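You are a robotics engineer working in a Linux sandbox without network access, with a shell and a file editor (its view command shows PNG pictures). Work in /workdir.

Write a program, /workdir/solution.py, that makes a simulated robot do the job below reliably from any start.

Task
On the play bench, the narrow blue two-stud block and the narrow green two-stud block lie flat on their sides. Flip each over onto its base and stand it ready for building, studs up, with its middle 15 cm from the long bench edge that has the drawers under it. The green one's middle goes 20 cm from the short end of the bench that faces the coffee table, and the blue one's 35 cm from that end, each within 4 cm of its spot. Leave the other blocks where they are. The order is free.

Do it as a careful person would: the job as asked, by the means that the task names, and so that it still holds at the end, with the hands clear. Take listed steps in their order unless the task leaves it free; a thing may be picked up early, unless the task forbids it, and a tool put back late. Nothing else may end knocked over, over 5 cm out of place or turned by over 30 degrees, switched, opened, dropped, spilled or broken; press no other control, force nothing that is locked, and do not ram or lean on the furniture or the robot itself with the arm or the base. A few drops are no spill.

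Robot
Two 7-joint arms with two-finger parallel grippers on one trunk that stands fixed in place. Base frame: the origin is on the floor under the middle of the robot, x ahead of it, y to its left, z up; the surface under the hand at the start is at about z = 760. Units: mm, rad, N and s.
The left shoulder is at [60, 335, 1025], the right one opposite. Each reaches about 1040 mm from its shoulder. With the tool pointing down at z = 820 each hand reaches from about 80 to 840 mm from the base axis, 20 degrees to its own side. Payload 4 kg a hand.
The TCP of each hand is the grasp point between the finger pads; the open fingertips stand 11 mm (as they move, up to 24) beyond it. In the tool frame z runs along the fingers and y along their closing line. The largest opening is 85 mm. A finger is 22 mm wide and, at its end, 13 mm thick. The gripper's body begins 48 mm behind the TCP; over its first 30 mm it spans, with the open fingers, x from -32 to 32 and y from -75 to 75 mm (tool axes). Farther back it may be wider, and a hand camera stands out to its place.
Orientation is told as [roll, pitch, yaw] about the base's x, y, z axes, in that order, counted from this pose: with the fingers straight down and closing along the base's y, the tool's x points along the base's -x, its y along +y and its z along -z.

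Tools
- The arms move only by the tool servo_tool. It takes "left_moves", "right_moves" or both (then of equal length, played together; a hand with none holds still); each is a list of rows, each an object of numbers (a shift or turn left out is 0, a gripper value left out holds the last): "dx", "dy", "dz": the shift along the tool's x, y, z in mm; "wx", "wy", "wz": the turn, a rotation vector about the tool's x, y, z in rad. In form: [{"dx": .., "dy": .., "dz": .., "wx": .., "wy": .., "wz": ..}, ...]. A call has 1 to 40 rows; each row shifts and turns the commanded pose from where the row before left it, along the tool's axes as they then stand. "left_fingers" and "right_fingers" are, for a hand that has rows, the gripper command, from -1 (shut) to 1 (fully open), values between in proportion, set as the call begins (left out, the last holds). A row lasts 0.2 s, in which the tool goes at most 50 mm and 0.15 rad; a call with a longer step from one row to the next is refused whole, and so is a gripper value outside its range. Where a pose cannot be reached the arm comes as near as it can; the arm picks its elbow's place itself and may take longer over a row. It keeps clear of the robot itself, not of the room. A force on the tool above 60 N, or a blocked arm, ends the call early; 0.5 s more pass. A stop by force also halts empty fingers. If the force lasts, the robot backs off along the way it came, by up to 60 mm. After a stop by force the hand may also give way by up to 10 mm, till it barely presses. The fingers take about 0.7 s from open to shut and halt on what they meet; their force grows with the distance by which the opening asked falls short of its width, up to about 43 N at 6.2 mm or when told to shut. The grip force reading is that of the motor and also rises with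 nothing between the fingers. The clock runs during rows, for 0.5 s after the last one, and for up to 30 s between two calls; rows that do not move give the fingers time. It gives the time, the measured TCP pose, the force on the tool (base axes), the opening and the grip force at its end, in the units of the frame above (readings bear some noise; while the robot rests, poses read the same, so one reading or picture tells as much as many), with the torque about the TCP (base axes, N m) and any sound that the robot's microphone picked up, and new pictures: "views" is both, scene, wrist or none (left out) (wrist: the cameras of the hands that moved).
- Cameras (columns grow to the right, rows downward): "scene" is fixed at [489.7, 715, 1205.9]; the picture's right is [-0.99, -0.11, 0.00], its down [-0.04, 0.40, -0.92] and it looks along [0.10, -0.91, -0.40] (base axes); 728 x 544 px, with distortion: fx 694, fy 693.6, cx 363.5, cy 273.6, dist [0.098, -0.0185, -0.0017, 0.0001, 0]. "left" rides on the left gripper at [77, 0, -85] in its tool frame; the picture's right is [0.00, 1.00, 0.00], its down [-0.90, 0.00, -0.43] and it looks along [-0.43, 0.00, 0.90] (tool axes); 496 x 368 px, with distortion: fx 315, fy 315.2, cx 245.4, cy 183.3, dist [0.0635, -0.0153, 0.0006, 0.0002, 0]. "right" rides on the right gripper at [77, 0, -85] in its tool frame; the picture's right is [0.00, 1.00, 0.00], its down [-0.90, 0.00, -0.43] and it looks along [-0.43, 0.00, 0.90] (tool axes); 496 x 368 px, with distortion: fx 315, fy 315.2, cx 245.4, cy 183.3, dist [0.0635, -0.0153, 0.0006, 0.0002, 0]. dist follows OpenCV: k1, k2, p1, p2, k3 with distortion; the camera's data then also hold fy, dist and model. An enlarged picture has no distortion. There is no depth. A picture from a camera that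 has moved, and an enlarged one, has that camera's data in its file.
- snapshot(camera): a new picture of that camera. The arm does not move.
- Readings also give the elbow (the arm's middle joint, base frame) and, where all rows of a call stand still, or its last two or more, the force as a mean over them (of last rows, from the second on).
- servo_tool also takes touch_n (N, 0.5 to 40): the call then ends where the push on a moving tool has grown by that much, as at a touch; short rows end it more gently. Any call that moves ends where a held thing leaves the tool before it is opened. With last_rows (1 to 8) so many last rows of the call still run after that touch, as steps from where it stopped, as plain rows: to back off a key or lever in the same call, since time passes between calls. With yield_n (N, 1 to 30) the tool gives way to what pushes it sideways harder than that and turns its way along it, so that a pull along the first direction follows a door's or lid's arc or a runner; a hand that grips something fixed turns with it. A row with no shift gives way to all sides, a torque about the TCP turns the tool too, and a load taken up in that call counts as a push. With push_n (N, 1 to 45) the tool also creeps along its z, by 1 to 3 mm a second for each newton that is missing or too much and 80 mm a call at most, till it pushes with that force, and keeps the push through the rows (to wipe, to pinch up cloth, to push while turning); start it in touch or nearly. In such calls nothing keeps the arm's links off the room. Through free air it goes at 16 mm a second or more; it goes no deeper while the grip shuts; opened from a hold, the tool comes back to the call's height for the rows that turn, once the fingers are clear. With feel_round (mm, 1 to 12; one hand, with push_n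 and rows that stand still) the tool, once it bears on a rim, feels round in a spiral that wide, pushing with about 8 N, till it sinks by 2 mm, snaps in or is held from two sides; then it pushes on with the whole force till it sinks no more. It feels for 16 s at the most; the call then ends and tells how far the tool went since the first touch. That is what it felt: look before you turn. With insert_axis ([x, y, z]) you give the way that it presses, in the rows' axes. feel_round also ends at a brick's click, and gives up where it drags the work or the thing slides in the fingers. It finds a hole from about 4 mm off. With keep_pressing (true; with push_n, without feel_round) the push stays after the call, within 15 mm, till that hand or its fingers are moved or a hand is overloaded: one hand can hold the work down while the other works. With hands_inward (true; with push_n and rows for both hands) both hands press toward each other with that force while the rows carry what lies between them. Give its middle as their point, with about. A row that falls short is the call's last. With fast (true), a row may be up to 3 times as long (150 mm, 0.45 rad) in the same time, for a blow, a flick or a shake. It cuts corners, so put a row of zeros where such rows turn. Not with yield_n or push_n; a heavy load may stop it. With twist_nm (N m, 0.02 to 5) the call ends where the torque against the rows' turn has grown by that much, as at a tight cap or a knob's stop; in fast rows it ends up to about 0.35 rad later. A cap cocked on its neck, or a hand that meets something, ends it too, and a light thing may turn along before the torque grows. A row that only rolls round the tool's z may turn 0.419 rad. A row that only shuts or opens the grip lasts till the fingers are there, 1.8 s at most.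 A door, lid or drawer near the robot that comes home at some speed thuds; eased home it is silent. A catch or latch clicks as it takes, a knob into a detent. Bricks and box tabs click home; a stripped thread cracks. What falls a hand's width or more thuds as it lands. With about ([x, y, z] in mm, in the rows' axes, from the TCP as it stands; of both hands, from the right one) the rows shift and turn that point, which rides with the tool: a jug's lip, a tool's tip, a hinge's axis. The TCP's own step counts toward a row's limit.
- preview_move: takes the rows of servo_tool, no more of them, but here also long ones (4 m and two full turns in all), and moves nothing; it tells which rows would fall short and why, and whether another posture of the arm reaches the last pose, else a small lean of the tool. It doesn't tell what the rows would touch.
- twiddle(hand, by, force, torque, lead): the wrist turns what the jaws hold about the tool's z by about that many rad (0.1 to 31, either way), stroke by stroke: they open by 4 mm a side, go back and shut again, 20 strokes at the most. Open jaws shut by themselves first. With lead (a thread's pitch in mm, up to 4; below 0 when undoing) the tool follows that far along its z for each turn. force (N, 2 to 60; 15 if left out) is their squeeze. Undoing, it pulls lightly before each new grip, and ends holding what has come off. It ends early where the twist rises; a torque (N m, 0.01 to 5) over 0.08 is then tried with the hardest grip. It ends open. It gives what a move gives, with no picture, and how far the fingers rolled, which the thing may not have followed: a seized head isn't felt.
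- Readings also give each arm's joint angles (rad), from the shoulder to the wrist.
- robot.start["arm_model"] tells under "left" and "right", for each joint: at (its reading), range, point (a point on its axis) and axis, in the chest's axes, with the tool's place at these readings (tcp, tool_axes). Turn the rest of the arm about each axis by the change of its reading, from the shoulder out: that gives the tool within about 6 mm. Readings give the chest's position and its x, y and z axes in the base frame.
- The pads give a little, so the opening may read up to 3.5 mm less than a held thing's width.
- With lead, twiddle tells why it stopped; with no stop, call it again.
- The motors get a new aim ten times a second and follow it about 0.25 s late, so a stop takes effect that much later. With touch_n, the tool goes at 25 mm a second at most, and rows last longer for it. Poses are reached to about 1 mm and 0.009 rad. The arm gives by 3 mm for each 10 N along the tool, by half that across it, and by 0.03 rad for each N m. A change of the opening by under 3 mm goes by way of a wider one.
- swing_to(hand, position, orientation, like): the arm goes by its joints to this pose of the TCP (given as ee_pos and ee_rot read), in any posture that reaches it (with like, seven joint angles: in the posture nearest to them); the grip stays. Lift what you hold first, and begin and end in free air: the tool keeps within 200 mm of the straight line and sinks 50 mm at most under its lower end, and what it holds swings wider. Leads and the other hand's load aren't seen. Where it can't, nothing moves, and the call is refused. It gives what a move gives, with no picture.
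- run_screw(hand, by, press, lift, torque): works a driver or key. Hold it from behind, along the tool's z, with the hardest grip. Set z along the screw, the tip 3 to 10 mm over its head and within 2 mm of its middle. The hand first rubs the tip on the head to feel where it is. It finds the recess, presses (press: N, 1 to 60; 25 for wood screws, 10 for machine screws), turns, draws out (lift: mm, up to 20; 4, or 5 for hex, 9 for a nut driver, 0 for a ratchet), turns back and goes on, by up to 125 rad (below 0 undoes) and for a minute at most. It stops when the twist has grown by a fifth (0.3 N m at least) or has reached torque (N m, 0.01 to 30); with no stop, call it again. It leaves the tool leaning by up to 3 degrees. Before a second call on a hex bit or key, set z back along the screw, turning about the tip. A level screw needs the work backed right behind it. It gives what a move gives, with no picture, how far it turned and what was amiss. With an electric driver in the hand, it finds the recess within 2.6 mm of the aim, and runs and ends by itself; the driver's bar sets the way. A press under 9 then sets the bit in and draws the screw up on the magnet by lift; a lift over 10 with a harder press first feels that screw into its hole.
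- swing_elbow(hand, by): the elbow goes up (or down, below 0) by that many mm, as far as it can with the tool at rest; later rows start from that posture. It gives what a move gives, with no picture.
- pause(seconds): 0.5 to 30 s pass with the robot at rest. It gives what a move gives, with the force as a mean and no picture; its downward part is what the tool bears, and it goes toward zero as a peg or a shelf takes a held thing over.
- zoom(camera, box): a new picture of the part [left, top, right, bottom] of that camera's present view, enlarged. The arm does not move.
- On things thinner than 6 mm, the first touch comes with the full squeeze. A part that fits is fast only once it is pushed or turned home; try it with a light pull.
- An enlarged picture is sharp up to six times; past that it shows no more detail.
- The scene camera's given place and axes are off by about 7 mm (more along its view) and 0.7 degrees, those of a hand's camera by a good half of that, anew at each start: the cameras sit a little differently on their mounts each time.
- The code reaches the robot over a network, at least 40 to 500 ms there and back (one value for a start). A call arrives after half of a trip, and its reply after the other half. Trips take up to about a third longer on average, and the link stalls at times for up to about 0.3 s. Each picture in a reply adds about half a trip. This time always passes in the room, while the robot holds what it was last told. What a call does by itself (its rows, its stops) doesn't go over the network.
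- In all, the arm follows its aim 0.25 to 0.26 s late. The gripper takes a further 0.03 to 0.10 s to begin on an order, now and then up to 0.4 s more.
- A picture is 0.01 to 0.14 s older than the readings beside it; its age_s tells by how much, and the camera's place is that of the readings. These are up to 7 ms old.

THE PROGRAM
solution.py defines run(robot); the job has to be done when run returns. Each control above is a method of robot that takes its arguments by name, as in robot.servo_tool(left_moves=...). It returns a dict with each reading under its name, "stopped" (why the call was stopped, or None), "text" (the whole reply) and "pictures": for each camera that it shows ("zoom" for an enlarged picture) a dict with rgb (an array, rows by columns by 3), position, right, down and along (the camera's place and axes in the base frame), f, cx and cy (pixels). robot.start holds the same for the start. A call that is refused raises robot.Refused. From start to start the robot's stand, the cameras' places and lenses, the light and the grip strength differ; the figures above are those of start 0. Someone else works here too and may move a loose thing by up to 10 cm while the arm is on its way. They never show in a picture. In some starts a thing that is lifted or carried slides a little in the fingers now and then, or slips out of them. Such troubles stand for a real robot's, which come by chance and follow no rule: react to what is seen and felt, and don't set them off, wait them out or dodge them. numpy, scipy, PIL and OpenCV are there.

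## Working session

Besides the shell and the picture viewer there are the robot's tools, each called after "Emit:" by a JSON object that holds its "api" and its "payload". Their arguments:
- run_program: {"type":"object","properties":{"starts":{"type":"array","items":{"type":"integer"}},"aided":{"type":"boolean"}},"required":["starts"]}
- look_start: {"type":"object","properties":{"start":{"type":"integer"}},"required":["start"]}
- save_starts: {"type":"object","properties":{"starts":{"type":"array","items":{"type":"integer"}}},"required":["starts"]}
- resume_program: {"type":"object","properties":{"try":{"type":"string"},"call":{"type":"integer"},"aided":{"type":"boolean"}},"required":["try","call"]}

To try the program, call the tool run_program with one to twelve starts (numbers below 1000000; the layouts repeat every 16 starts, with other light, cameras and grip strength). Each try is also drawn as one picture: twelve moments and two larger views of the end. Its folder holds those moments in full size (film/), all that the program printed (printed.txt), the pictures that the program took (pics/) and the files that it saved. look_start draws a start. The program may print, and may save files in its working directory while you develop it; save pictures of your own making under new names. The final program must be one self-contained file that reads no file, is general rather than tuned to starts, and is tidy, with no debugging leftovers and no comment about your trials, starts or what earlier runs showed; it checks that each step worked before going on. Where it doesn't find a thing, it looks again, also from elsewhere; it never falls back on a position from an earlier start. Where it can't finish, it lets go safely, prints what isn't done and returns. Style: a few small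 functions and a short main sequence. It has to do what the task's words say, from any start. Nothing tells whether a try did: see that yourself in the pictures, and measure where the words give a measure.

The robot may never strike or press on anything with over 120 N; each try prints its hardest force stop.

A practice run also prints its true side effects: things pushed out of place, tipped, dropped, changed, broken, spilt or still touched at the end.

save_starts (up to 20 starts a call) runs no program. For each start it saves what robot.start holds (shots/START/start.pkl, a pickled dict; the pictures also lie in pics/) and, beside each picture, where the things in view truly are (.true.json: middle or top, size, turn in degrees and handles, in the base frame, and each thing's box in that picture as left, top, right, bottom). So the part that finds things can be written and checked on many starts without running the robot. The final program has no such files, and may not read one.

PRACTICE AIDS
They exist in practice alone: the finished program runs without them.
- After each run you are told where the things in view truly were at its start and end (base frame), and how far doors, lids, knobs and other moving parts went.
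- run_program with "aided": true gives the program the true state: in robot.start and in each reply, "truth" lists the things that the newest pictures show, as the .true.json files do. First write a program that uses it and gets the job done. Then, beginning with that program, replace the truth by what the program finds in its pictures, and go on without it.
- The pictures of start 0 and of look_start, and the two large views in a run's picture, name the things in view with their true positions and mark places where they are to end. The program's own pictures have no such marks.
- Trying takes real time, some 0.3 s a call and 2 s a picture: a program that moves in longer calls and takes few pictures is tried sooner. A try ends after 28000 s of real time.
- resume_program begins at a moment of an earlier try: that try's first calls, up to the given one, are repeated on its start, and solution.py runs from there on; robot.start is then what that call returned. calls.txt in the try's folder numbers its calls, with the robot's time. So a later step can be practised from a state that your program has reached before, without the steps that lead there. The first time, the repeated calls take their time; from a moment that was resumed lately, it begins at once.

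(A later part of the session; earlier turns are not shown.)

View /workdir/runs/002_start0/film.png

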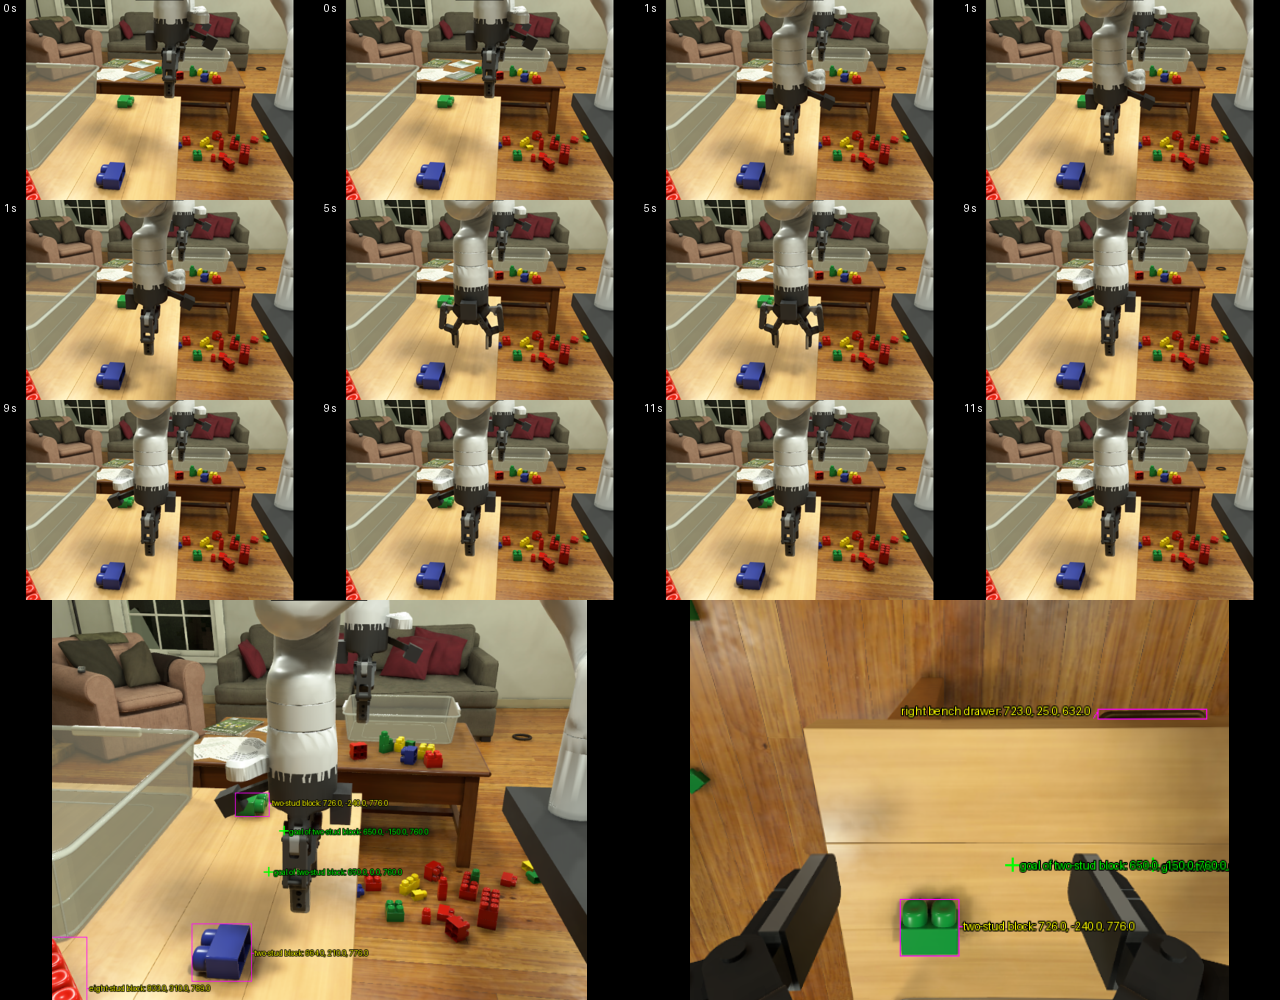

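```bash
cd /workdir; cat > util.py <<'EOF'
import numpy as np, cv2, pickle
from scipy.spatial.transform import Rotation as Ro
R0=np.diag([-1.,1,-1])
def pose(r,h): return np.array(r[h+'_ee_pos']), Ro.from_euler('xyz',r[h+'_ee_rot']).as_matrix()@R0
def project(pic,P):
    d=np.asarray(P,float)-pic['position']
    z=d@pic['along']; x=d@pic['right']/z; y=d@pic['down']/z
    k1,k2,p1,p2,k3=pic.get('dist',np.zeros(5))
    r2=x*x+y*y; s=1+k1*r2+k2*r2*r2+k3*r2**3
    u=x*s+2*p1*x*y+p2*(r2+2*x*x); v=y*s+p1*(r2+2*y*y)+2*p2*x*y
    return np.stack([pic['f']*u+pic['cx'],pic.get('fy',pic['f'])*v+pic['cy']],-1)
EOF
python -c "
from util import *
d=pickle.load(open('shots/0/start.pkl','rb')); log=pickle.load(open('runs/002_start0/log.pkl','rb'))
outs=[]
for r,pic,ax in ((d,d['pictures']['scene'],0),(log[4],log[5]['pictures']['zoom'],0),(log[2],log[3]['pictures']['zoom'],1)):
    p,R=pose(r,'left')
    xs=np.arange(-120,120,0.4); zs=np.arange(-260,50,0.4)
    X,Z=np.meshgrid(xs,zs)
    P=p+X[...,None]*R[:,ax]+Z[...,None]*R[:,2]
    uv=project(pic,P).astype('f4')
    im=cv2.remap(pic['rgb'][:,:,::-1].copy(),uv[...,0],uv[...,1],cv2.INTER_CUBIC)
    im=(255*(im/255.)**0.6).astype('u1')
    for x in range(-120,120,20):
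        c=int((x+120)/0.4); cv2.line(im,(c,0),(c,2000),(0,255,255) if x else (0,0,255),1); cv2.putText(im,str(x),(c,12),0,0.4,(255,0,0))
    for z in range(-260,50,20):
        c=int((z+260)/0.4); cv2.line(im,(0,c),(2000,c),(0,255,255) if z else (0,0,255),1); cv2.putText(im,str(z),(0,c),0,0.4,(255,0,0))
    outs.append(im)
cv2.imwrite('pics/hand.png',np.hstack(outs))
"
```

```text
(no output)
```

View /workdir/pics/hand.png

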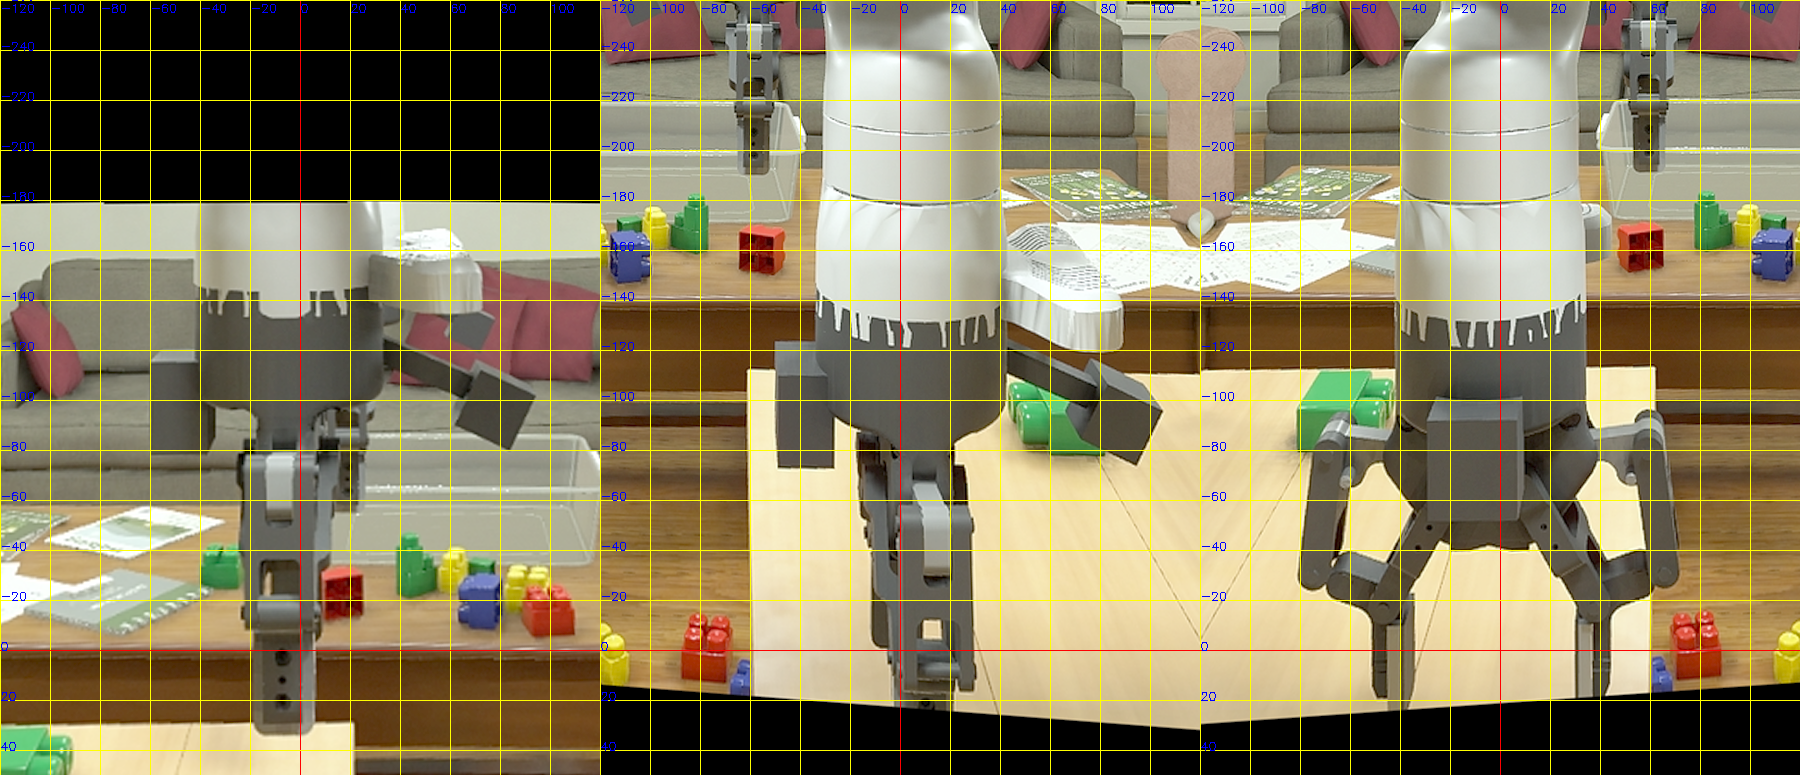

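```bash
cd /workdir; python -c "
from util import *
import json
for s in range(16):
    d=pickle.load(open(f'shots/{s}/start.pkl','rb'))
    print(s,d['left_joint angles'],d['right_joint angles'],d['left_ee_rot'],d['right_ee_rot'])
rows=[]
for s in (0,5,8,9,10,13):
    d=pickle.load(open(f'shots/{s}/start.pkl','rb'))
    T=json.load(open(f'shots/{s}/pics/000_scene.true.json'))['things']
    row=[]
    for cam,t in (('scene',T[0]),('scene',T[1]),('left',T[0]),('right',T[1])):
        pic=d['pictures'][cam]; uv=project(pic,t['centre'])
        im=cv2.getRectSubPix(pic['rgb'][:,:,::-1].copy(),(110,110),tuple(map(float,np.clip(uv,0,700))))
        row.append(cv2.resize(im,None,fx=2.8,fy=2.8,interpolation=cv2.INTER_CUBIC))
    rows.append(np.vstack(row))
cv2.imwrite('pics/crops.png',np.hstack(rows))
"
```

```text
0 [0.01, 0.531, -0.572, 1.375, 0.286, 1.318, 2.55] [-0.284, 0.553, -0.88, 1.532, 0.44, 1.262, 2.485] [0.0, 0.0, 0.0] [0.0, -0.002, -0.002]
1 [-0.314, 0.417, 0.494, 1.332, -0.195, 1.44, -2.344] [-0.89, 0.668, -1.602, 1.63, 0.668, 1.543, 2.398] [0.0, 0.0, 0.0] [0.0, 0.0, 0.0]
2 [-0.468, 0.41, 0.358, 1.372, -0.141, 1.384, -2.318] [-0.401, 0.494, -0.901, 1.602, 0.403, 1.243, 2.569] [0.0, 0.0, 0.0] [0.0, 0.0, 0.0]
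3 [-0.119, 0.478, -0.62, 1.477, 0.283, 1.276, 2.611] [-0.737, 0.602, -1.445, 1.522, 0.597, 1.539, 2.438] [0.0, 0.0, 0.0] [0.0, 0.0, -0.002]
4 [-0.23, 0.431, 0.639, 1.333, -0.253, 1.457, -2.288] [0.499, 0.464, 0.887, 1.567, -0.37, 1.286, -2.702] [0.0, 0.0, 0.001] [0.0, -0.002, 0.0]
5 [-0.106, 0.365, -0.817, 1.445, 0.265, 1.445, 2.431] [-0.529, 0.583, -1.264, 1.429, 0.553, 1.524, 2.433] [0.0, 0.0, 0.0] [0.0, -0.001, 0.0]
6 [-0.077, 0.572, -0.721, 1.403, 0.379, 1.306, 2.478] [-0.389, 0.571, -1.091, 1.424, 0.503, 1.445, 2.443] [0.0, 0.0, 0.0] [0.002, -0.002, -0.002]
7 [-0.08, 0.496, -0.579, 1.503, 0.281, 1.227, 2.602] [-0.625, 0.625, -1.37, 1.51, 0.613, 1.503, 2.395] [0.0, 0.0, 0.0] [0.0, -0.002, -0.001]
8 [-0.023, 0.354, -0.372, 1.391, 0.127, 1.419, 2.794] [-0.375, 0.572, -1.087, 1.414, 0.504, 1.452, 2.44] [0.0, 0.0, 0.0] [0.0, -0.002, -0.002]
9 [-0.124, 0.473, -0.628, 1.468, 0.283, 1.292, 2.613] [-0.742, 0.654, -1.478, 1.58, 0.653, 1.508, 2.381] [0.0, 0.0, 0.0] [0.0, 0.0, -0.002]
10 [0.138, 0.377, -0.552, 1.419, 0.197, 1.401, 2.45] [-0.642, 0.684, -1.175, 1.421, 0.628, 1.445, 2.616] [0.0, 0.0, 0.0] [0.0, -0.002, 0.0]
11 [-0.517, 0.101, 0.208, 1.723, -0.021, 1.321, -2.412] [-0.534, 0.593, -1.276, 1.443, 0.567, 1.515, 2.419] [0.0, 0.0, 0.0] [0.0, -0.002, 0.0]
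12 [-0.007, 0.562, -0.639, 1.367, 0.335, 1.319, 2.503] [-0.543, 0.578, -1.271, 1.429, 0.55, 1.529, 2.442] [0.0, 0.0, 0.0] [0.0, -0.001, -0.001]
13 [-0.525, 0.103, 0.199, 1.735, -0.021, 1.306, -2.412] [-0.457, 0.562, -1.183, 1.388, 0.517, 1.524, 2.452] [0.0, 0.0, 0.0] [0.0, -0.002, -0.002]
14 [-0.471, 0.66, -1.253, 1.496, 0.628, 1.44, 2.34] [-0.346, 0.337, -1.004, 1.548, 0.286, 1.412, 2.464] [0.0, 0.0, 0.0] [0.002, -0.002, 0.0]
15 [-0.059, 0.496, -0.6, 1.412, 0.281, 1.319, 2.587] [-0.454, 0.6, -0.988, 1.468, 0.506, 1.344, 2.576] [0.0, 0.0, 0.0] [0.0, 0.0, 0.0]
```

View /workdir/pics/crops.png

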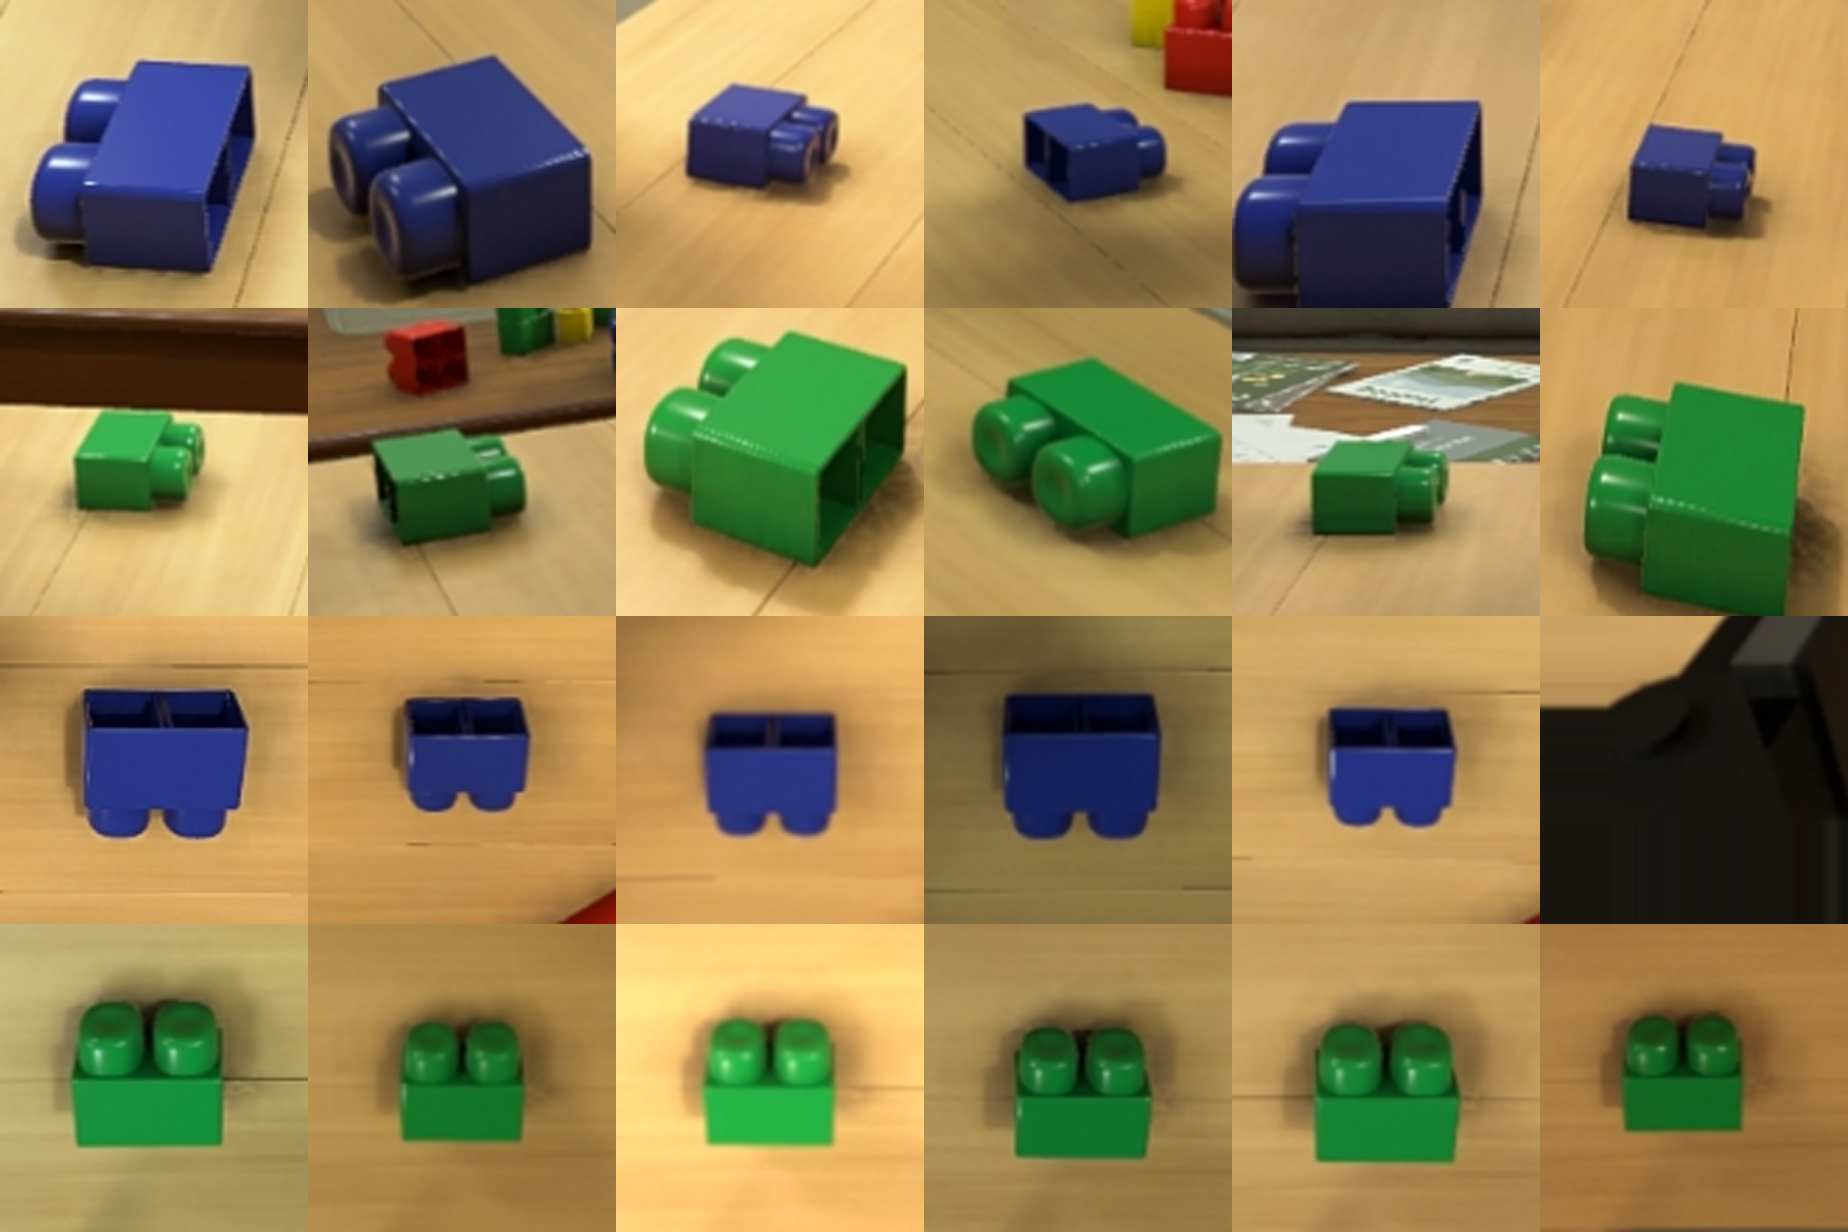

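```bash
cd /workdir; cat > solution.py <<'EOF'
import numpy as np, pickle
from scipy.spatial.transform import Rotation
BENCH_Z=760.
FINGERS_DOWN=np.diag([-1.,1,-1])
def turn(yaw,tilt=0.,roll=0.): return Rotation.from_euler('xyz',[roll,tilt,yaw]).as_matrix()
def wrap(a): return (a+np.pi)%(2*np.pi)-np.pi
class Hand:
    def __init__(s,robot,name):
        s.robot,s.name,s.reading=robot,name,robot.start
        m=robot.start['arm_model'][name]
        s.sense=np.sign(np.dot(m['axis'][6],m['tool_axes'][2]))
        s.camera=robot.start['pictures'][name]
    def read(s,k): return s.reading[f'{s.name}_{k}']
    def pose(s):
        _,tilt,yaw=s.read('ee_rot'); near=np.pi-s.sense*s.read('joint angles')[6]
        return np.array([*s.read('ee_pos'),near+wrap(yaw-near),tilt])
    def rows(s,path,step=40.,turn_step=0.14):
        last=s.pose(); axes=turn(*s.read('ee_rot')[::-1])@FINGERS_DOWN; rows=[]
        for goal in path:
            d=goal-last
            n=int(np.ceil(max(np.linalg.norm(d[:3])/step,np.linalg.norm(d[3:])/turn_step,1)))
            for p in np.linspace(last,goal,n+1)[1:]:
                nxt=turn(*p[3:])@FINGERS_DOWN
                v=[*(axes.T@(p-last)[:3]),*Rotation.from_matrix(axes.T@nxt).as_rotvec()]
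                rows.append(dict(zip(('dx','dy','dz','wx','wy','wz'),map(float,v))))
                last,axes=p,nxt
        return rows
    def move(s,path,**kw):
        rows=s.rows(path)+[{'dx':0.}]
        for i in range(0,len(rows),40):
            s.reading=s.robot.servo_tool(**{s.name+'_moves':rows[i:i+40]},**kw)
        print(s.name,np.round(s.pose()-path[-1],3),s.read('joint angles'),s.reading['stopped'],s.reading['time_s'])
        return s.reading
def view(target,dist,yaw,tilt):
    R=turn(yaw,tilt)@FINGERS_DOWN
    return np.array([*(target-R@(np.array([77,0,-85.])+dist*np.array([-.43,0,.903]))),yaw,tilt])
def run(robot):
    log=[]
    T=[t for t in robot.start['truth'] if t['name']=='two-stud block']
    for name,y in (('right',-230),('left',230)):
        h=Hand(robot,name)
        log.append(h.move([view(np.array([620,y,760.]),470,np.pi,0.44)],views='wrist'))
        c=np.array([t['centre'] for t in T if t['centre'][1]*y>0][0])
        for dy,tilt in ((-70,0.45),(70,0.85)):
            log.append(h.move([view(c+[0,dy,0],280,np.pi,tilt)],views='wrist'))
        h.move([view(np.array([620,y*1.5,760.]),470,np.pi,0.44)])
    pickle.dump(log,open('log.pkl','wb'))
EOF
```

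```text
(no output)
```

Emit:
{"api": "run_program", "payload": {"starts": [0,1,4,8,9,11,12,13], "aided": true}}

```text
start 0: the program ran to its end; ended at 26 s after 8 calls; force stops 0; side effects: none; picture: runs/003_start0/film.png
truly, at the start (base frame, mm): two-stud block middle [664.0, 210.0, 776.0], turned -90.0 degrees; two-stud block middle [726.0, -240.0, 776.0], turned -90.0 degrees; eight-stud block middle [833.0, 310.0, 789.0], turned -47.0 degrees; right bench drawer middle [723.0, 25.0, 632.0], slid to 0.0 (shut 0.0, open 360.0)
truly, at the end (base frame, mm): two-stud block middle [664.0, 210.0, 776.0], turned -90.0 degrees; two-stud block middle [726.0, -240.0, 776.0], turned -90.0 degrees; eight-stud block middle [833.0, 310.0, 789.0], turned -47.0 degrees; square block middle [832.0, 434.0, 789.0], turned -42.0 degrees
truly, parts that move: right bench drawer slides from 0 (shut) to 360 (open) mm: 0 at the start, 0 to 0 on the way, 0 at the end
right [-0.216 -0.4    1.033  0.002  0.005] [0.096, 0.236, -0.192, 1.447, 0.185, 1.037, -0.332] None 5.5
right [-3.775  0.6   -1.809  0.004 -0.007] [-0.058, 0.569, -0.152, 1.529, 0.178, 0.611, -0.171] None 7.8
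right [ 3.152e+00 -3.000e-01 -7.770e-01 -4.000e-03 -2.000e-03] [0.965, 0.609, 0.747, 2.082, 0.197, -0.211, -0.696] None 9.9
right [-3.716e+00  3.300e+00  1.733e+00  2.000e-03  7.000e-03] [0.052, 0.187, 0.101, 1.503, -0.038, 1.007, 0.056] None 12.4
left [-0.216  0.5    0.633  0.002  0.   ] [0.281, 0.23, 0.052, 1.449, 0.099, 1.037, -0.267] None 18.0
left [-0.275  0.4   -0.909  0.     0.   ] [0.471, 0.517, 0.093, 1.613, 0.223, 0.609, -0.559] None 20.2
left [ 1.152 -0.7    0.023 -0.004  0.002] [0.703, 0.445, 0.686, 2.379, 0.298, -0.468, -0.518] None 22.4
left [ 4.840e-01  4.000e-01 -2.967e+00 -2.000e-03  1.000e-03] [-0.365, 0.23, -0.419, 1.482, 0.122, 1.007, -0.063] None 25.6

start 1: the program ran to its end; ended at 29 s after 8 calls; force stops 0; side effects: none; picture: runs/003_start1/film.png
truly, at the start (base frame, mm): two-stud block middle [714.0, 160.0, 776.0], turned -90.0 degrees; two-stud block middle [776.0, -290.0, 776.0], turned -90.0 degrees
truly, at the end (base frame, mm): two-stud block middle [714.0, 160.0, 776.0], turned -90.0 degrees; two-stud block middle [776.0, -290.0, 776.0], turned -90.0 degrees; square block middle [882.0, 384.0, 789.0], turned -42.0 degrees; eight-stud block middle [883.0, 260.0, 789.0], turned -47.0 degrees
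truly, parts that move: right bench drawer slides from 0 (shut) to 360 (open) mm: 0 at the start, 0 to 0 on the way, 0 at the end
right [ 0.684  0.7    0.333 -0.     0.003] [-0.182, 0.283, -0.583, 1.433, 0.347, 1.068, -0.457] None 5.5
right [-6.750e-01  7.000e-01 -2.709e+00  2.000e-03 -5.000e-03] [-0.314, 0.731, -0.485, 1.311, 0.468, 0.749, -0.267] None 8.3
right [-2.048e+00 -2.100e+00  2.023e+00 -2.000e-03  5.000e-03] [0.744, 0.623, 0.679, 2.007, 0.534, -0.26, -0.908] None 11.1
right [ 1.584  0.4   -0.867 -0.005  0.   ] [-0.302, 0.227, -0.337, 1.473, 0.089, 1.016, -0.044] None 14.1
left [-0.116  0.5    0.033 -0.002 -0.002] [0.093, 0.241, -0.201, 1.44, 0.192, 1.047, -0.337] None 19.7
left [-0.475 -1.8   -1.309  0.006 -0.002] [0.382, 0.665, -0.134, 1.349, 0.405, 0.763, -0.716] None 22.5
left [ 0.552 -1.4    0.323 -0.011  0.002] [0.941, 0.604, 0.901, 2.199, 0.578, -0.386, -0.972] None 25.2
left [-0.416  1.4    2.933 -0.     0.005] [-0.394, 0.229, -0.452, 1.471, 0.129, 1.021, -0.068] None 28.8

start 4: the program ran to its end; ended at 25 s after 8 calls; force stops 0; side effects: none; picture: runs/003_start4/film.png
truly, at the start (base frame, mm): two-stud block middle [714.0, 160.0, 776.0], turned -90.0 degrees; two-stud block middle [776.0, -290.0, 776.0], turned -90.0 degrees
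truly, at the end (base frame, mm): two-stud block middle [714.0, 160.0, 776.0], turned -90.0 degrees; two-stud block middle [776.0, -290.0, 776.0], turned -90.0 degrees; square block middle [882.0, 384.0, 789.0], turned -42.0 degrees; eight-stud block middle [883.0, 260.0, 789.0], turned -47.0 degrees
truly, parts that move: right bench drawer slides from 0 (shut) to 360 (open) mm: 0 at the start, 0 to 0 on the way, 0 at the end
right [1.184 0.3   0.233 0.    0.002] [0.393, 0.232, 0.192, 1.449, 0.061, 1.035, -0.237] None 5.4
right [-2.175e+00 -2.000e-01 -1.709e+00  4.000e-03 -1.000e-03] [0.005, 0.668, 0.115, 1.335, -0.166, 0.698, 0.178] None 7.9
right [ 0.652  1.4    0.623  0.006 -0.002] [0.515, 0.569, 0.328, 1.983, -0.298, -0.213, 0.01] None 9.7
right [ 0.484 -0.9   -0.267 -0.006  0.   ] [0.302, 0.208, 0.449, 1.496, -0.173, 1.025, 0.171] None 12.0
left [ 0.084 -0.8    0.533 -0.     0.002] [0.19, 0.234, -0.073, 1.445, 0.148, 1.038, -0.305] None 17.5
left [-0.875  0.4    0.091  0.002 -0.001] [0.454, 0.656, -0.009, 1.351, 0.297, 0.75, -0.639] None 19.8
left [ 0.152 -0.2   -0.977  0.005 -0.002] [0.848, 0.559, 0.766, 2.199, 0.408, -0.353, -0.778] None 21.9
left [-3.16e-01 -2.00e+00  7.33e-01 -6.00e-03  1.00e-03] [-0.251, 0.215, -0.274, 1.478, 0.07, 1.014, -0.023] None 24.7

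start 8: the program ran to its end; ended at 24 s after 8 calls; force stops 0; side effects: none; picture: runs/003_start8/film.png
truly, at the start (base frame, mm): two-stud block middle [714.0, 210.0, 776.0], turned -90.0 degrees; two-stud block middle [776.0, -240.0, 776.0], turned -90.0 degrees
truly, at the end (base frame, mm): two-stud block middle [714.0, 210.0, 776.0], turned -90.0 degrees; two-stud block middle [776.0, -240.0, 776.0], turned -90.0 degrees; eight-stud block middle [883.0, 310.0, 789.0], turned -47.0 degrees; square block middle [882.0, 434.0, 789.0], turned -42.0 degrees
truly, parts that move: right bench drawer slides from 0 (shut) to 360 (open) mm: 0 at the start, 0 to 0 on the way, 0 at the end
right [0.784 1.4   0.433 0.002 0.005] [-0.007, 0.251, -0.337, 1.44, 0.241, 1.045, -0.377] None 5.4
right [-7.750e-01 -3.200e+00 -2.409e+00  2.000e-03 -9.000e-03] [-0.129, 0.698, -0.286, 1.314, 0.311, 0.724, -0.241] None 7.6
right [-1.048  1.     0.523  0.002  0.002] [0.88, 0.665, 0.709, 1.941, 0.424, -0.157, -0.913] None 9.7
right [-3.160e-01  1.700e+00  3.033e+00  2.000e-03  2.000e-03] [-0.14, 0.204, -0.126, 1.475, 0.012, 1.021, 0.021] None 12.1
left [-0.616 -0.3    0.133 -0.002  0.002] [0.384, 0.227, 0.182, 1.456, 0.058, 1.031, -0.234] None 17.6
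left [-2.975e+00 -4.000e-01 -1.409e+00  2.000e-03 -3.000e-03] [0.503, 0.611, 0.216, 1.452, 0.04, 0.667, -0.379] None 19.6
left [ 3.652e+00 -8.000e-01  2.423e+00 -5.000e-03  1.000e-03] [0.476, 0.471, 0.433, 2.215, 0.18, -0.361, -0.367] None 21.4
left [-4.416e+00  1.700e+00 -2.267e+00  5.000e-03  3.000e-03] [-0.129, 0.195, -0.106, 1.506, 0.012, 0.998, 0.019] None 23.6

start 9: the program ran to its end; ended at 26 s after 8 calls; force stops 0; side effects: none; picture: runs/003_start9/film.png
truly, at the start (base frame, mm): two-stud block middle [664.0, 210.0, 776.0], turned -90.0 degrees; two-stud block middle [726.0, -240.0, 776.0], turned -90.0 degrees; eight-stud block middle [833.0, 310.0, 789.0], turned -47.0 degrees
truly, at the end (base frame, mm): two-stud block middle [664.0, 210.0, 776.0], turned -90.0 degrees; two-stud block middle [726.0, -240.0, 776.0], turned -90.0 degrees; eight-stud block middle [833.0, 310.0, 789.0], turned -47.0 degrees; square block middle [832.0, 434.0, 789.0], turned -42.0 degrees
truly, parts that move: right bench drawer slides from 0 (shut) to 360 (open) mm: 0 at the start, 0 to 0 on the way, 0 at the end; middle bench drawer slides from 0 (shut) to 360 (open) mm: 0 at the start, 0 to 0 on the way, 0 at the end
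right [-0.216  1.1    0.533 -0.002  0.003] [-0.185, 0.281, -0.59, 1.433, 0.349, 1.072, -0.463] None 5.4
right [-3.750e-01 -1.200e+00 -3.009e+00 -0.000e+00 -3.000e-03] [-0.255, 0.621, -0.478, 1.513, 0.513, 0.661, -0.426] None 7.5
right [0.452 1.5   2.323 0.011 0.   ] [1.086, 0.665, 0.932, 2.091, 0.648, -0.258, -1.187] None 10.2
right [-2.616e+00 -7.000e-01  1.133e+00 -4.000e-03  2.000e-03] [-0.248, 0.208, -0.258, 1.485, 0.058, 1.014, -0.016] None 13.2
left [ 0.084 -1.2    0.233  0.     0.002] [0.246, 0.23, 0.0, 1.447, 0.119, 1.037, -0.283] None 18.6
left [-5.75e-01  2.30e+00 -5.09e-01 -4.00e-03 -1.00e-03] [0.44, 0.515, 0.052, 1.614, 0.258, 0.613, -0.579] None 20.7
left [-2.648 -0.1   -1.077  0.005 -0.004] [0.707, 0.445, 0.7, 2.389, 0.325, -0.476, -0.545] None 22.7
left [ 0.784 -1.1    0.333 -0.002  0.005] [-0.276, 0.218, -0.309, 1.477, 0.087, 1.012, -0.04] None 25.6

start 11: the program ran to its end; ended at 28 s after 8 calls; force stops 0; side effects: none; picture: runs/003_start11/film.png
truly, at the start (base frame, mm): two-stud block middle [714.0, 210.0, 776.0], turned -90.0 degrees; two-stud block middle [776.0, -240.0, 776.0], turned -90.0 degrees
truly, at the end (base frame, mm): two-stud block middle [714.0, 210.0, 776.0], turned -90.0 degrees; two-stud block middle [776.0, -240.0, 776.0], turned -90.0 degrees; eight-stud block middle [883.0, 310.0, 789.0], turned -47.0 degrees; square block middle [882.0, 434.0, 789.0], turned -42.0 degrees
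truly, parts that move: right bench drawer slides from 0 (shut) to 360 (open) mm: 0 at the start, 0 to 0 on the way, 0 at the end
right [-0.116  0.4    0.833 -0.     0.002] [-0.113, 0.265, -0.48, 1.433, 0.291, 1.061, -0.414] None 5.4
right [-0.675 -1.5   -1.209 -0.004 -0.005] [-0.178, 0.71, -0.393, 1.312, 0.428, 0.742, -0.328] None 7.7
right [ 0.552 -1.3    0.523  0.004  0.002] [0.885, 0.672, 0.733, 1.943, 0.541, -0.175, -1.028] None 10.2
right [-0.816  0.7   -0.067  0.006  0.004] [-0.243, 0.211, -0.255, 1.484, 0.056, 1.011, -0.007] None 13.0
left [-1.016  0.     1.033  0.006 -0.004] [-0.138, 0.272, -0.518, 1.429, 0.312, 1.072, -0.435] None 18.5
left [ 0.825 -0.6   -0.209 -0.007  0.   ] [0.154, 0.649, -0.37, 1.422, 0.59, 0.756, -0.766] None 20.6
left [-0.348  0.2    0.623 -0.002  0.005] [0.853, 0.621, 0.991, 2.241, 0.752, -0.534, -1.052] None 23.5
left [-0.716  0.2    0.733  0.002  0.002] [-0.208, 0.209, -0.211, 1.48, 0.044, 1.016, -0.003] None 27.6

start 12: the program ran to its end; ended at 29 s after 8 calls; force stops 0; side effects: none; picture: runs/003_start12/film.png
truly, at the start (base frame, mm): two-stud block middle [714.0, 160.0, 776.0], turned -90.0 degrees; two-stud block middle [776.0, -290.0, 776.0], turned -90.0 degrees; eight-stud block middle [883.0, 260.0, 789.0], turned -47.0 degrees
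truly, at the end (base frame, mm): two-stud block middle [714.0, 160.0, 776.0], turned -90.0 degrees; play bench top [985.0, 510.0, 760.0], turned -90.0 degrees; two-stud block middle [776.0, -290.0, 776.0], turned -90.0 degrees; square block middle [882.0, 384.0, 789.0], turned -42.0 degrees; eight-stud block middle [883.0, 260.0, 789.0], turned -47.0 degrees
truly, parts that move: right bench drawer slides from 0 (shut) to 360 (open) mm: 0 at the start, 0 to 0 on the way, 0 at the end
right [ 0.084 -0.5    0.033 -0.002  0.002] [-0.115, 0.265, -0.476, 1.436, 0.29, 1.056, -0.412] None 5.6
right [ 0.225 -2.    -0.109  0.    -0.007] [-0.272, 0.716, -0.4, 1.302, 0.379, 0.742, -0.206] None 8.5
right [-0.348  0.3   -0.577 -0.002  0.002] [0.712, 0.618, 0.628, 1.998, 0.436, -0.243, -0.803] None 11.3
right [-1.016e+00  1.600e+00  6.330e-01 -1.000e-03  3.000e-03] [-0.222, 0.209, -0.236, 1.484, 0.058, 1.011, -0.017] None 14.4
left [-0.016 -0.6    0.733  0.002  0.   ] [0.243, 0.232, -0.003, 1.443, 0.122, 1.04, -0.286] None 20.1
left [-7.750e-01  0.000e+00 -2.309e+00  2.000e-03 -2.000e-03] [0.483, 0.658, 0.045, 1.358, 0.246, 0.737, -0.606] None 22.9
left [-0.048 -0.8    1.323  0.002  0.005] [0.85, 0.552, 0.756, 2.201, 0.351, -0.346, -0.721] None 25.5
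left [ 1.884  1.1    0.833 -0.006 -0.004] [-0.188, 0.218, -0.187, 1.466, 0.04, 1.025, 0.005] None 28.7

start 13: the program ran to its end; ended at 26 s after 8 calls; force stops 0; side effects: none; picture: runs/003_start13/film.png
truly, at the start (base frame, mm): two-stud block middle [714.0, 210.0, 776.0], turned -90.0 degrees; two-stud block middle [776.0, -240.0, 776.0], turned -90.0 degrees
truly, at the end (base frame, mm): two-stud block middle [714.0, 210.0, 776.0], turned -90.0 degrees; two-stud block middle [776.0, -240.0, 776.0], turned -90.0 degrees; eight-stud block middle [883.0, 310.0, 789.0], turned -47.0 degrees; square block middle [882.0, 434.0, 789.0], turned -42.0 degrees
truly, parts that move: right bench drawer slides from 0 (shut) to 360 (open) mm: 0 at the start, 0 to 0 on the way, 0 at the end
right [ 0.384  0.8    0.133 -0.002  0.002] [-0.051, 0.258, -0.394, 1.436, 0.262, 1.054, -0.394] None 5.4
right [-0.275  0.9   -0.209  0.002 -0.005] [-0.14, 0.7, -0.326, 1.311, 0.363, 0.733, -0.284] None 7.6
right [-2.48e-01 -1.30e+00 -4.77e-01  1.00e-03  5.00e-03] [0.878, 0.67, 0.726, 1.951, 0.517, -0.19, -1.002] None 9.8
right [-2.216e+00  1.200e+00  2.133e+00 -2.000e-03 -2.000e-03] [-0.143, 0.204, -0.131, 1.478, 0.019, 1.023, 0.012] None 12.2
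left [0.484 1.2   1.433 0.002 0.002] [-0.154, 0.272, -0.532, 1.433, 0.314, 1.065, -0.429] None 17.6
left [-1.675e+00 -9.000e-01 -2.309e+00  1.000e-03 -3.000e-03] [0.166, 0.648, -0.356, 1.428, 0.581, 0.756, -0.771] None 19.6
left [1.352e+00 1.300e+00 2.023e+00 6.000e-03 2.000e-03] [0.841, 0.613, 0.979, 2.232, 0.763, -0.517, -1.061] None 22.5
left [-2.160e-01 -4.800e+00 -1.067e+00 -7.000e-03 -2.000e-03] [-0.56, 0.272, -0.71, 1.47, 0.25, 1.033, -0.168] None 26.4
```

```bash
cd /workdir; python -c "
from util import *
rows=[]
for s in (0,1,8,9,12):
    log=pickle.load(open(f'runs/003_start{s}/log.pkl','rb'))
    rows.append(np.hstack([cv2.resize(list(r['pictures'].values())[0]['rgb'][:,:,::-1].copy(),None,fx=.66,fy=.66,interpolation=cv2.INTER_AREA) for r in log]))
cv2.imwrite('pics/survey.png',np.vstack(rows))
print(log[0]['truth'],log[3]['truth'])
"
```

```text
[{'name': 'two-stud block', 'centre': [714.0, 160.0, 776.0], 'size': [66.0, 33.0, 58.0], 'yaw': -90.0, 'tilt': 90, 'foot_top_z': [760.0, 793.0]}, {'name': 'two-stud block', 'centre': [776.0, -290.0, 776.0], 'size': [66.0, 33.0, 58.0], 'yaw': -90.0, 'tilt': 90, 'foot_top_z': [760.0, 793.0]}, {'name': 'eight-stud block', 'centre': [883.0, 260.0, 789.0], 'size': [132.0, 66.0, 58.0], 'yaw': -47.0, 'tilt': 0, 'foot_top_z': [760.0, 818.0]}] [{'name': 'two-stud block', 'centre': [714.0, 160.0, 776.0], 'size': [66.0, 33.0, 58.0], 'yaw': -90.0, 'tilt': 90, 'foot_top_z': [760.0, 793.0]}, {'name': 'two-stud block', 'centre': [776.0, -290.0, 776.0], 'size': [66.0, 33.0, 58.0], 'yaw': -90.0, 'tilt': 90, 'foot_top_z': [760.0, 793.0]}, {'name': 'eight-stud block', 'centre': [883.0, 260.0, 789.0], 'size': [132.0, 66.0, 58.0], 'yaw': -47.0, 'tilt': 0, 'foot_top_z': [760.0, 818.0]}]
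```

View /workdir/pics/survey.png

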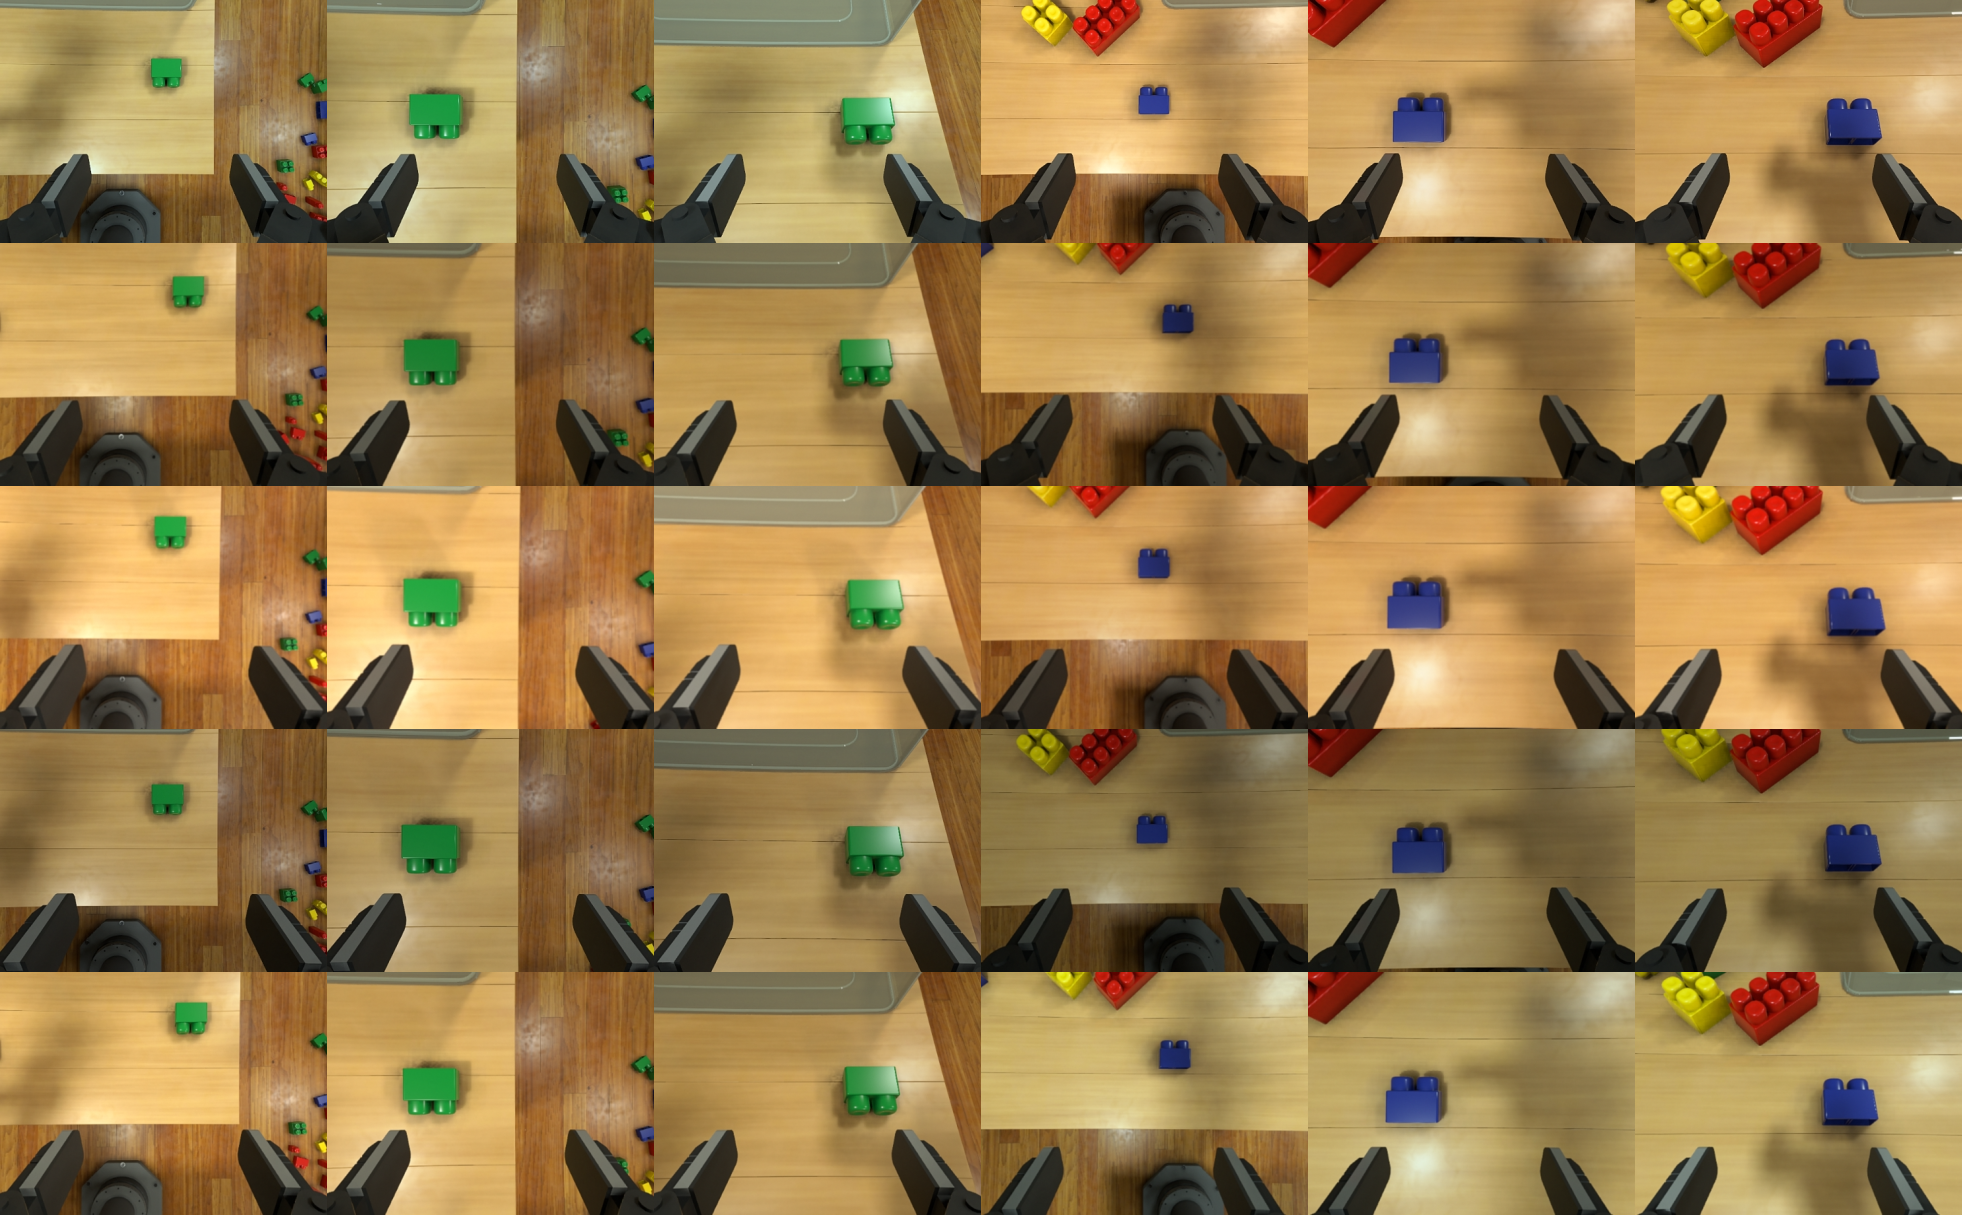

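```bash
cd /workdir; python -c "
from util import *
def ray(pic,uv):
    K=np.array([[pic['f'],0,pic['cx']],[0,pic.get('fy',pic['f']),pic['cy']],[0,0,1]])
    x,y=cv2.undistortPoints(np.array([[uv]],float),K,pic['dist'])[0,0]
    return pic['along']+x*pic['right']+y*pic['down']
d=pickle.load(open('shots/0/start.pkl','rb'))
log=pickle.load(open('runs/003_start0/log.pkl','rb'))
# rim of the bin: intersect the rays of two views in the xz plane
a=log[2]['pictures']['right']; b=log[1]['pictures']['right']; s=d['pictures']['scene']
for p in (a,b):
    col=p['rgb'][:100,100].astype(int); print([(i,*c) for i,c in enumerate(col.tolist()) if i%2==0][:40])
ra=ray(a,(100,62)); rb=ray(b,(100,14))
t=np.linalg.solve(np.array([[ra[0],-rb[0]],[ra[2],-rb[2]]]),(b['position']-a['position'])[[0,2]])
print(a['position']+t[0]*ra)
for uv in ((0,350),(198,181),(100,265)):
  r=ray(s,uv)
  for x in (780,790,800,810): print(uv,s['position']+r*(x-s['position'][0])/r[0])
r=ray(s,(5,458)); print('foot',s['position']+r*(760-s['position'][2])/r[2])
r=ray(s,(188,268)); print('foot',s['position']+r*(760-s['position'][2])/r[2])
"
```

```text
[(0, 130, 137, 112), (2, 131, 139, 113), (4, 131, 137, 112), (6, 129, 136, 111), (8, 131, 136, 112), (10, 130, 136, 111), (12, 129, 135, 111), (14, 131, 138, 112), (16, 131, 138, 112), (18, 131, 138, 112), (20, 131, 138, 112), (22, 133, 139, 112), (24, 130, 137, 111), (26, 129, 136, 112), (28, 126, 138, 115), (30, 150, 168, 148), (32, 121, 133, 113), (34, 121, 130, 109), (36, 122, 131, 109), (38, 124, 132, 109), (40, 124, 132, 108), (42, 126, 133, 109), (44, 125, 132, 109), (46, 126, 134, 110), (48, 126, 134, 111), (50, 125, 132, 110), (52, 125, 132, 109), (54, 126, 132, 109), (56, 124, 131, 108), (58, 123, 129, 107), (60, 122, 128, 106), (62, 142, 156, 136), (64, 145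, 164, 146), (66, 120, 130, 109), (68, 117, 115, 89), (70, 145, 131, 86), (72, 172, 149, 87), (74, 170, 147, 85), (76, 168, 144, 84), (78, 168, 143, 83)]
[(0, 120, 125, 103), (2, 119, 125, 103), (4, 121, 126, 104), (6, 122, 126, 104), (8, 120, 123, 101), (10, 112, 121, 98), (12, 140, 156, 137), (14, 132, 146, 128), (16, 122, 132, 112), (18, 121, 124, 103), (20, 128, 126, 96), (22, 166, 152, 101), (24, 186, 165, 102), (26, 186, 164, 99), (28, 188, 165, 101), (30, 190, 168, 104), (32, 186, 164, 100), (34, 186, 164, 99), (36, 185, 163, 99), (38, 185, 162, 99), (40, 185, 162, 98), (42, 185, 161, 97), (44, 184, 160, 97), (46, 182, 159, 96), (48, 180, 158, 94), (50, 181, 159, 96), (52, 181, 160, 97), (54, 183, 161, 99), (56, 179, 158, 96), (58, 179, 158, 96), (60, 179, 158, 96), (62, 179, 160, 97), (64, 182, 161, 100), (66, 181, 161, 99), (68, 178, 159, 98), (70, 180, 160, 98), (72, 179, 159, 98), (74, 177, 157, 96), (76, 176, 156, 95), (78, 177, 157, 96)]
[868.06540447 -19.00695544 772.63178424]
(0, 350) [780.         321.50760948 964.53497623]
(0, 350) [790.         307.95292844 956.22064541]
(0, 350) [800.         294.3982474  947.90631459]
(0, 350) [810.         280.84356636 939.59198376]
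(198, 181) [780.         -91.39995804 966.099933  ]
(198, 181) [ 790.         -119.17811712  957.83951044]
(198, 181) [ 800.         -146.9562762   949.57908788]
(198, 181) [ 810.         -174.73443528  941.31866532]
(100, 265) [780.         173.83406383 965.36834024]
(100, 265) [790.         155.1924539  957.08271641]
(100, 265) [800.         136.55084398 948.79709258]
(100, 265) [810.         117.90923405 940.51146876]
foot [899.01655672 187.27419002 760.        ]
foot [ 883.48395553 -291.63016362  760.        ]
```

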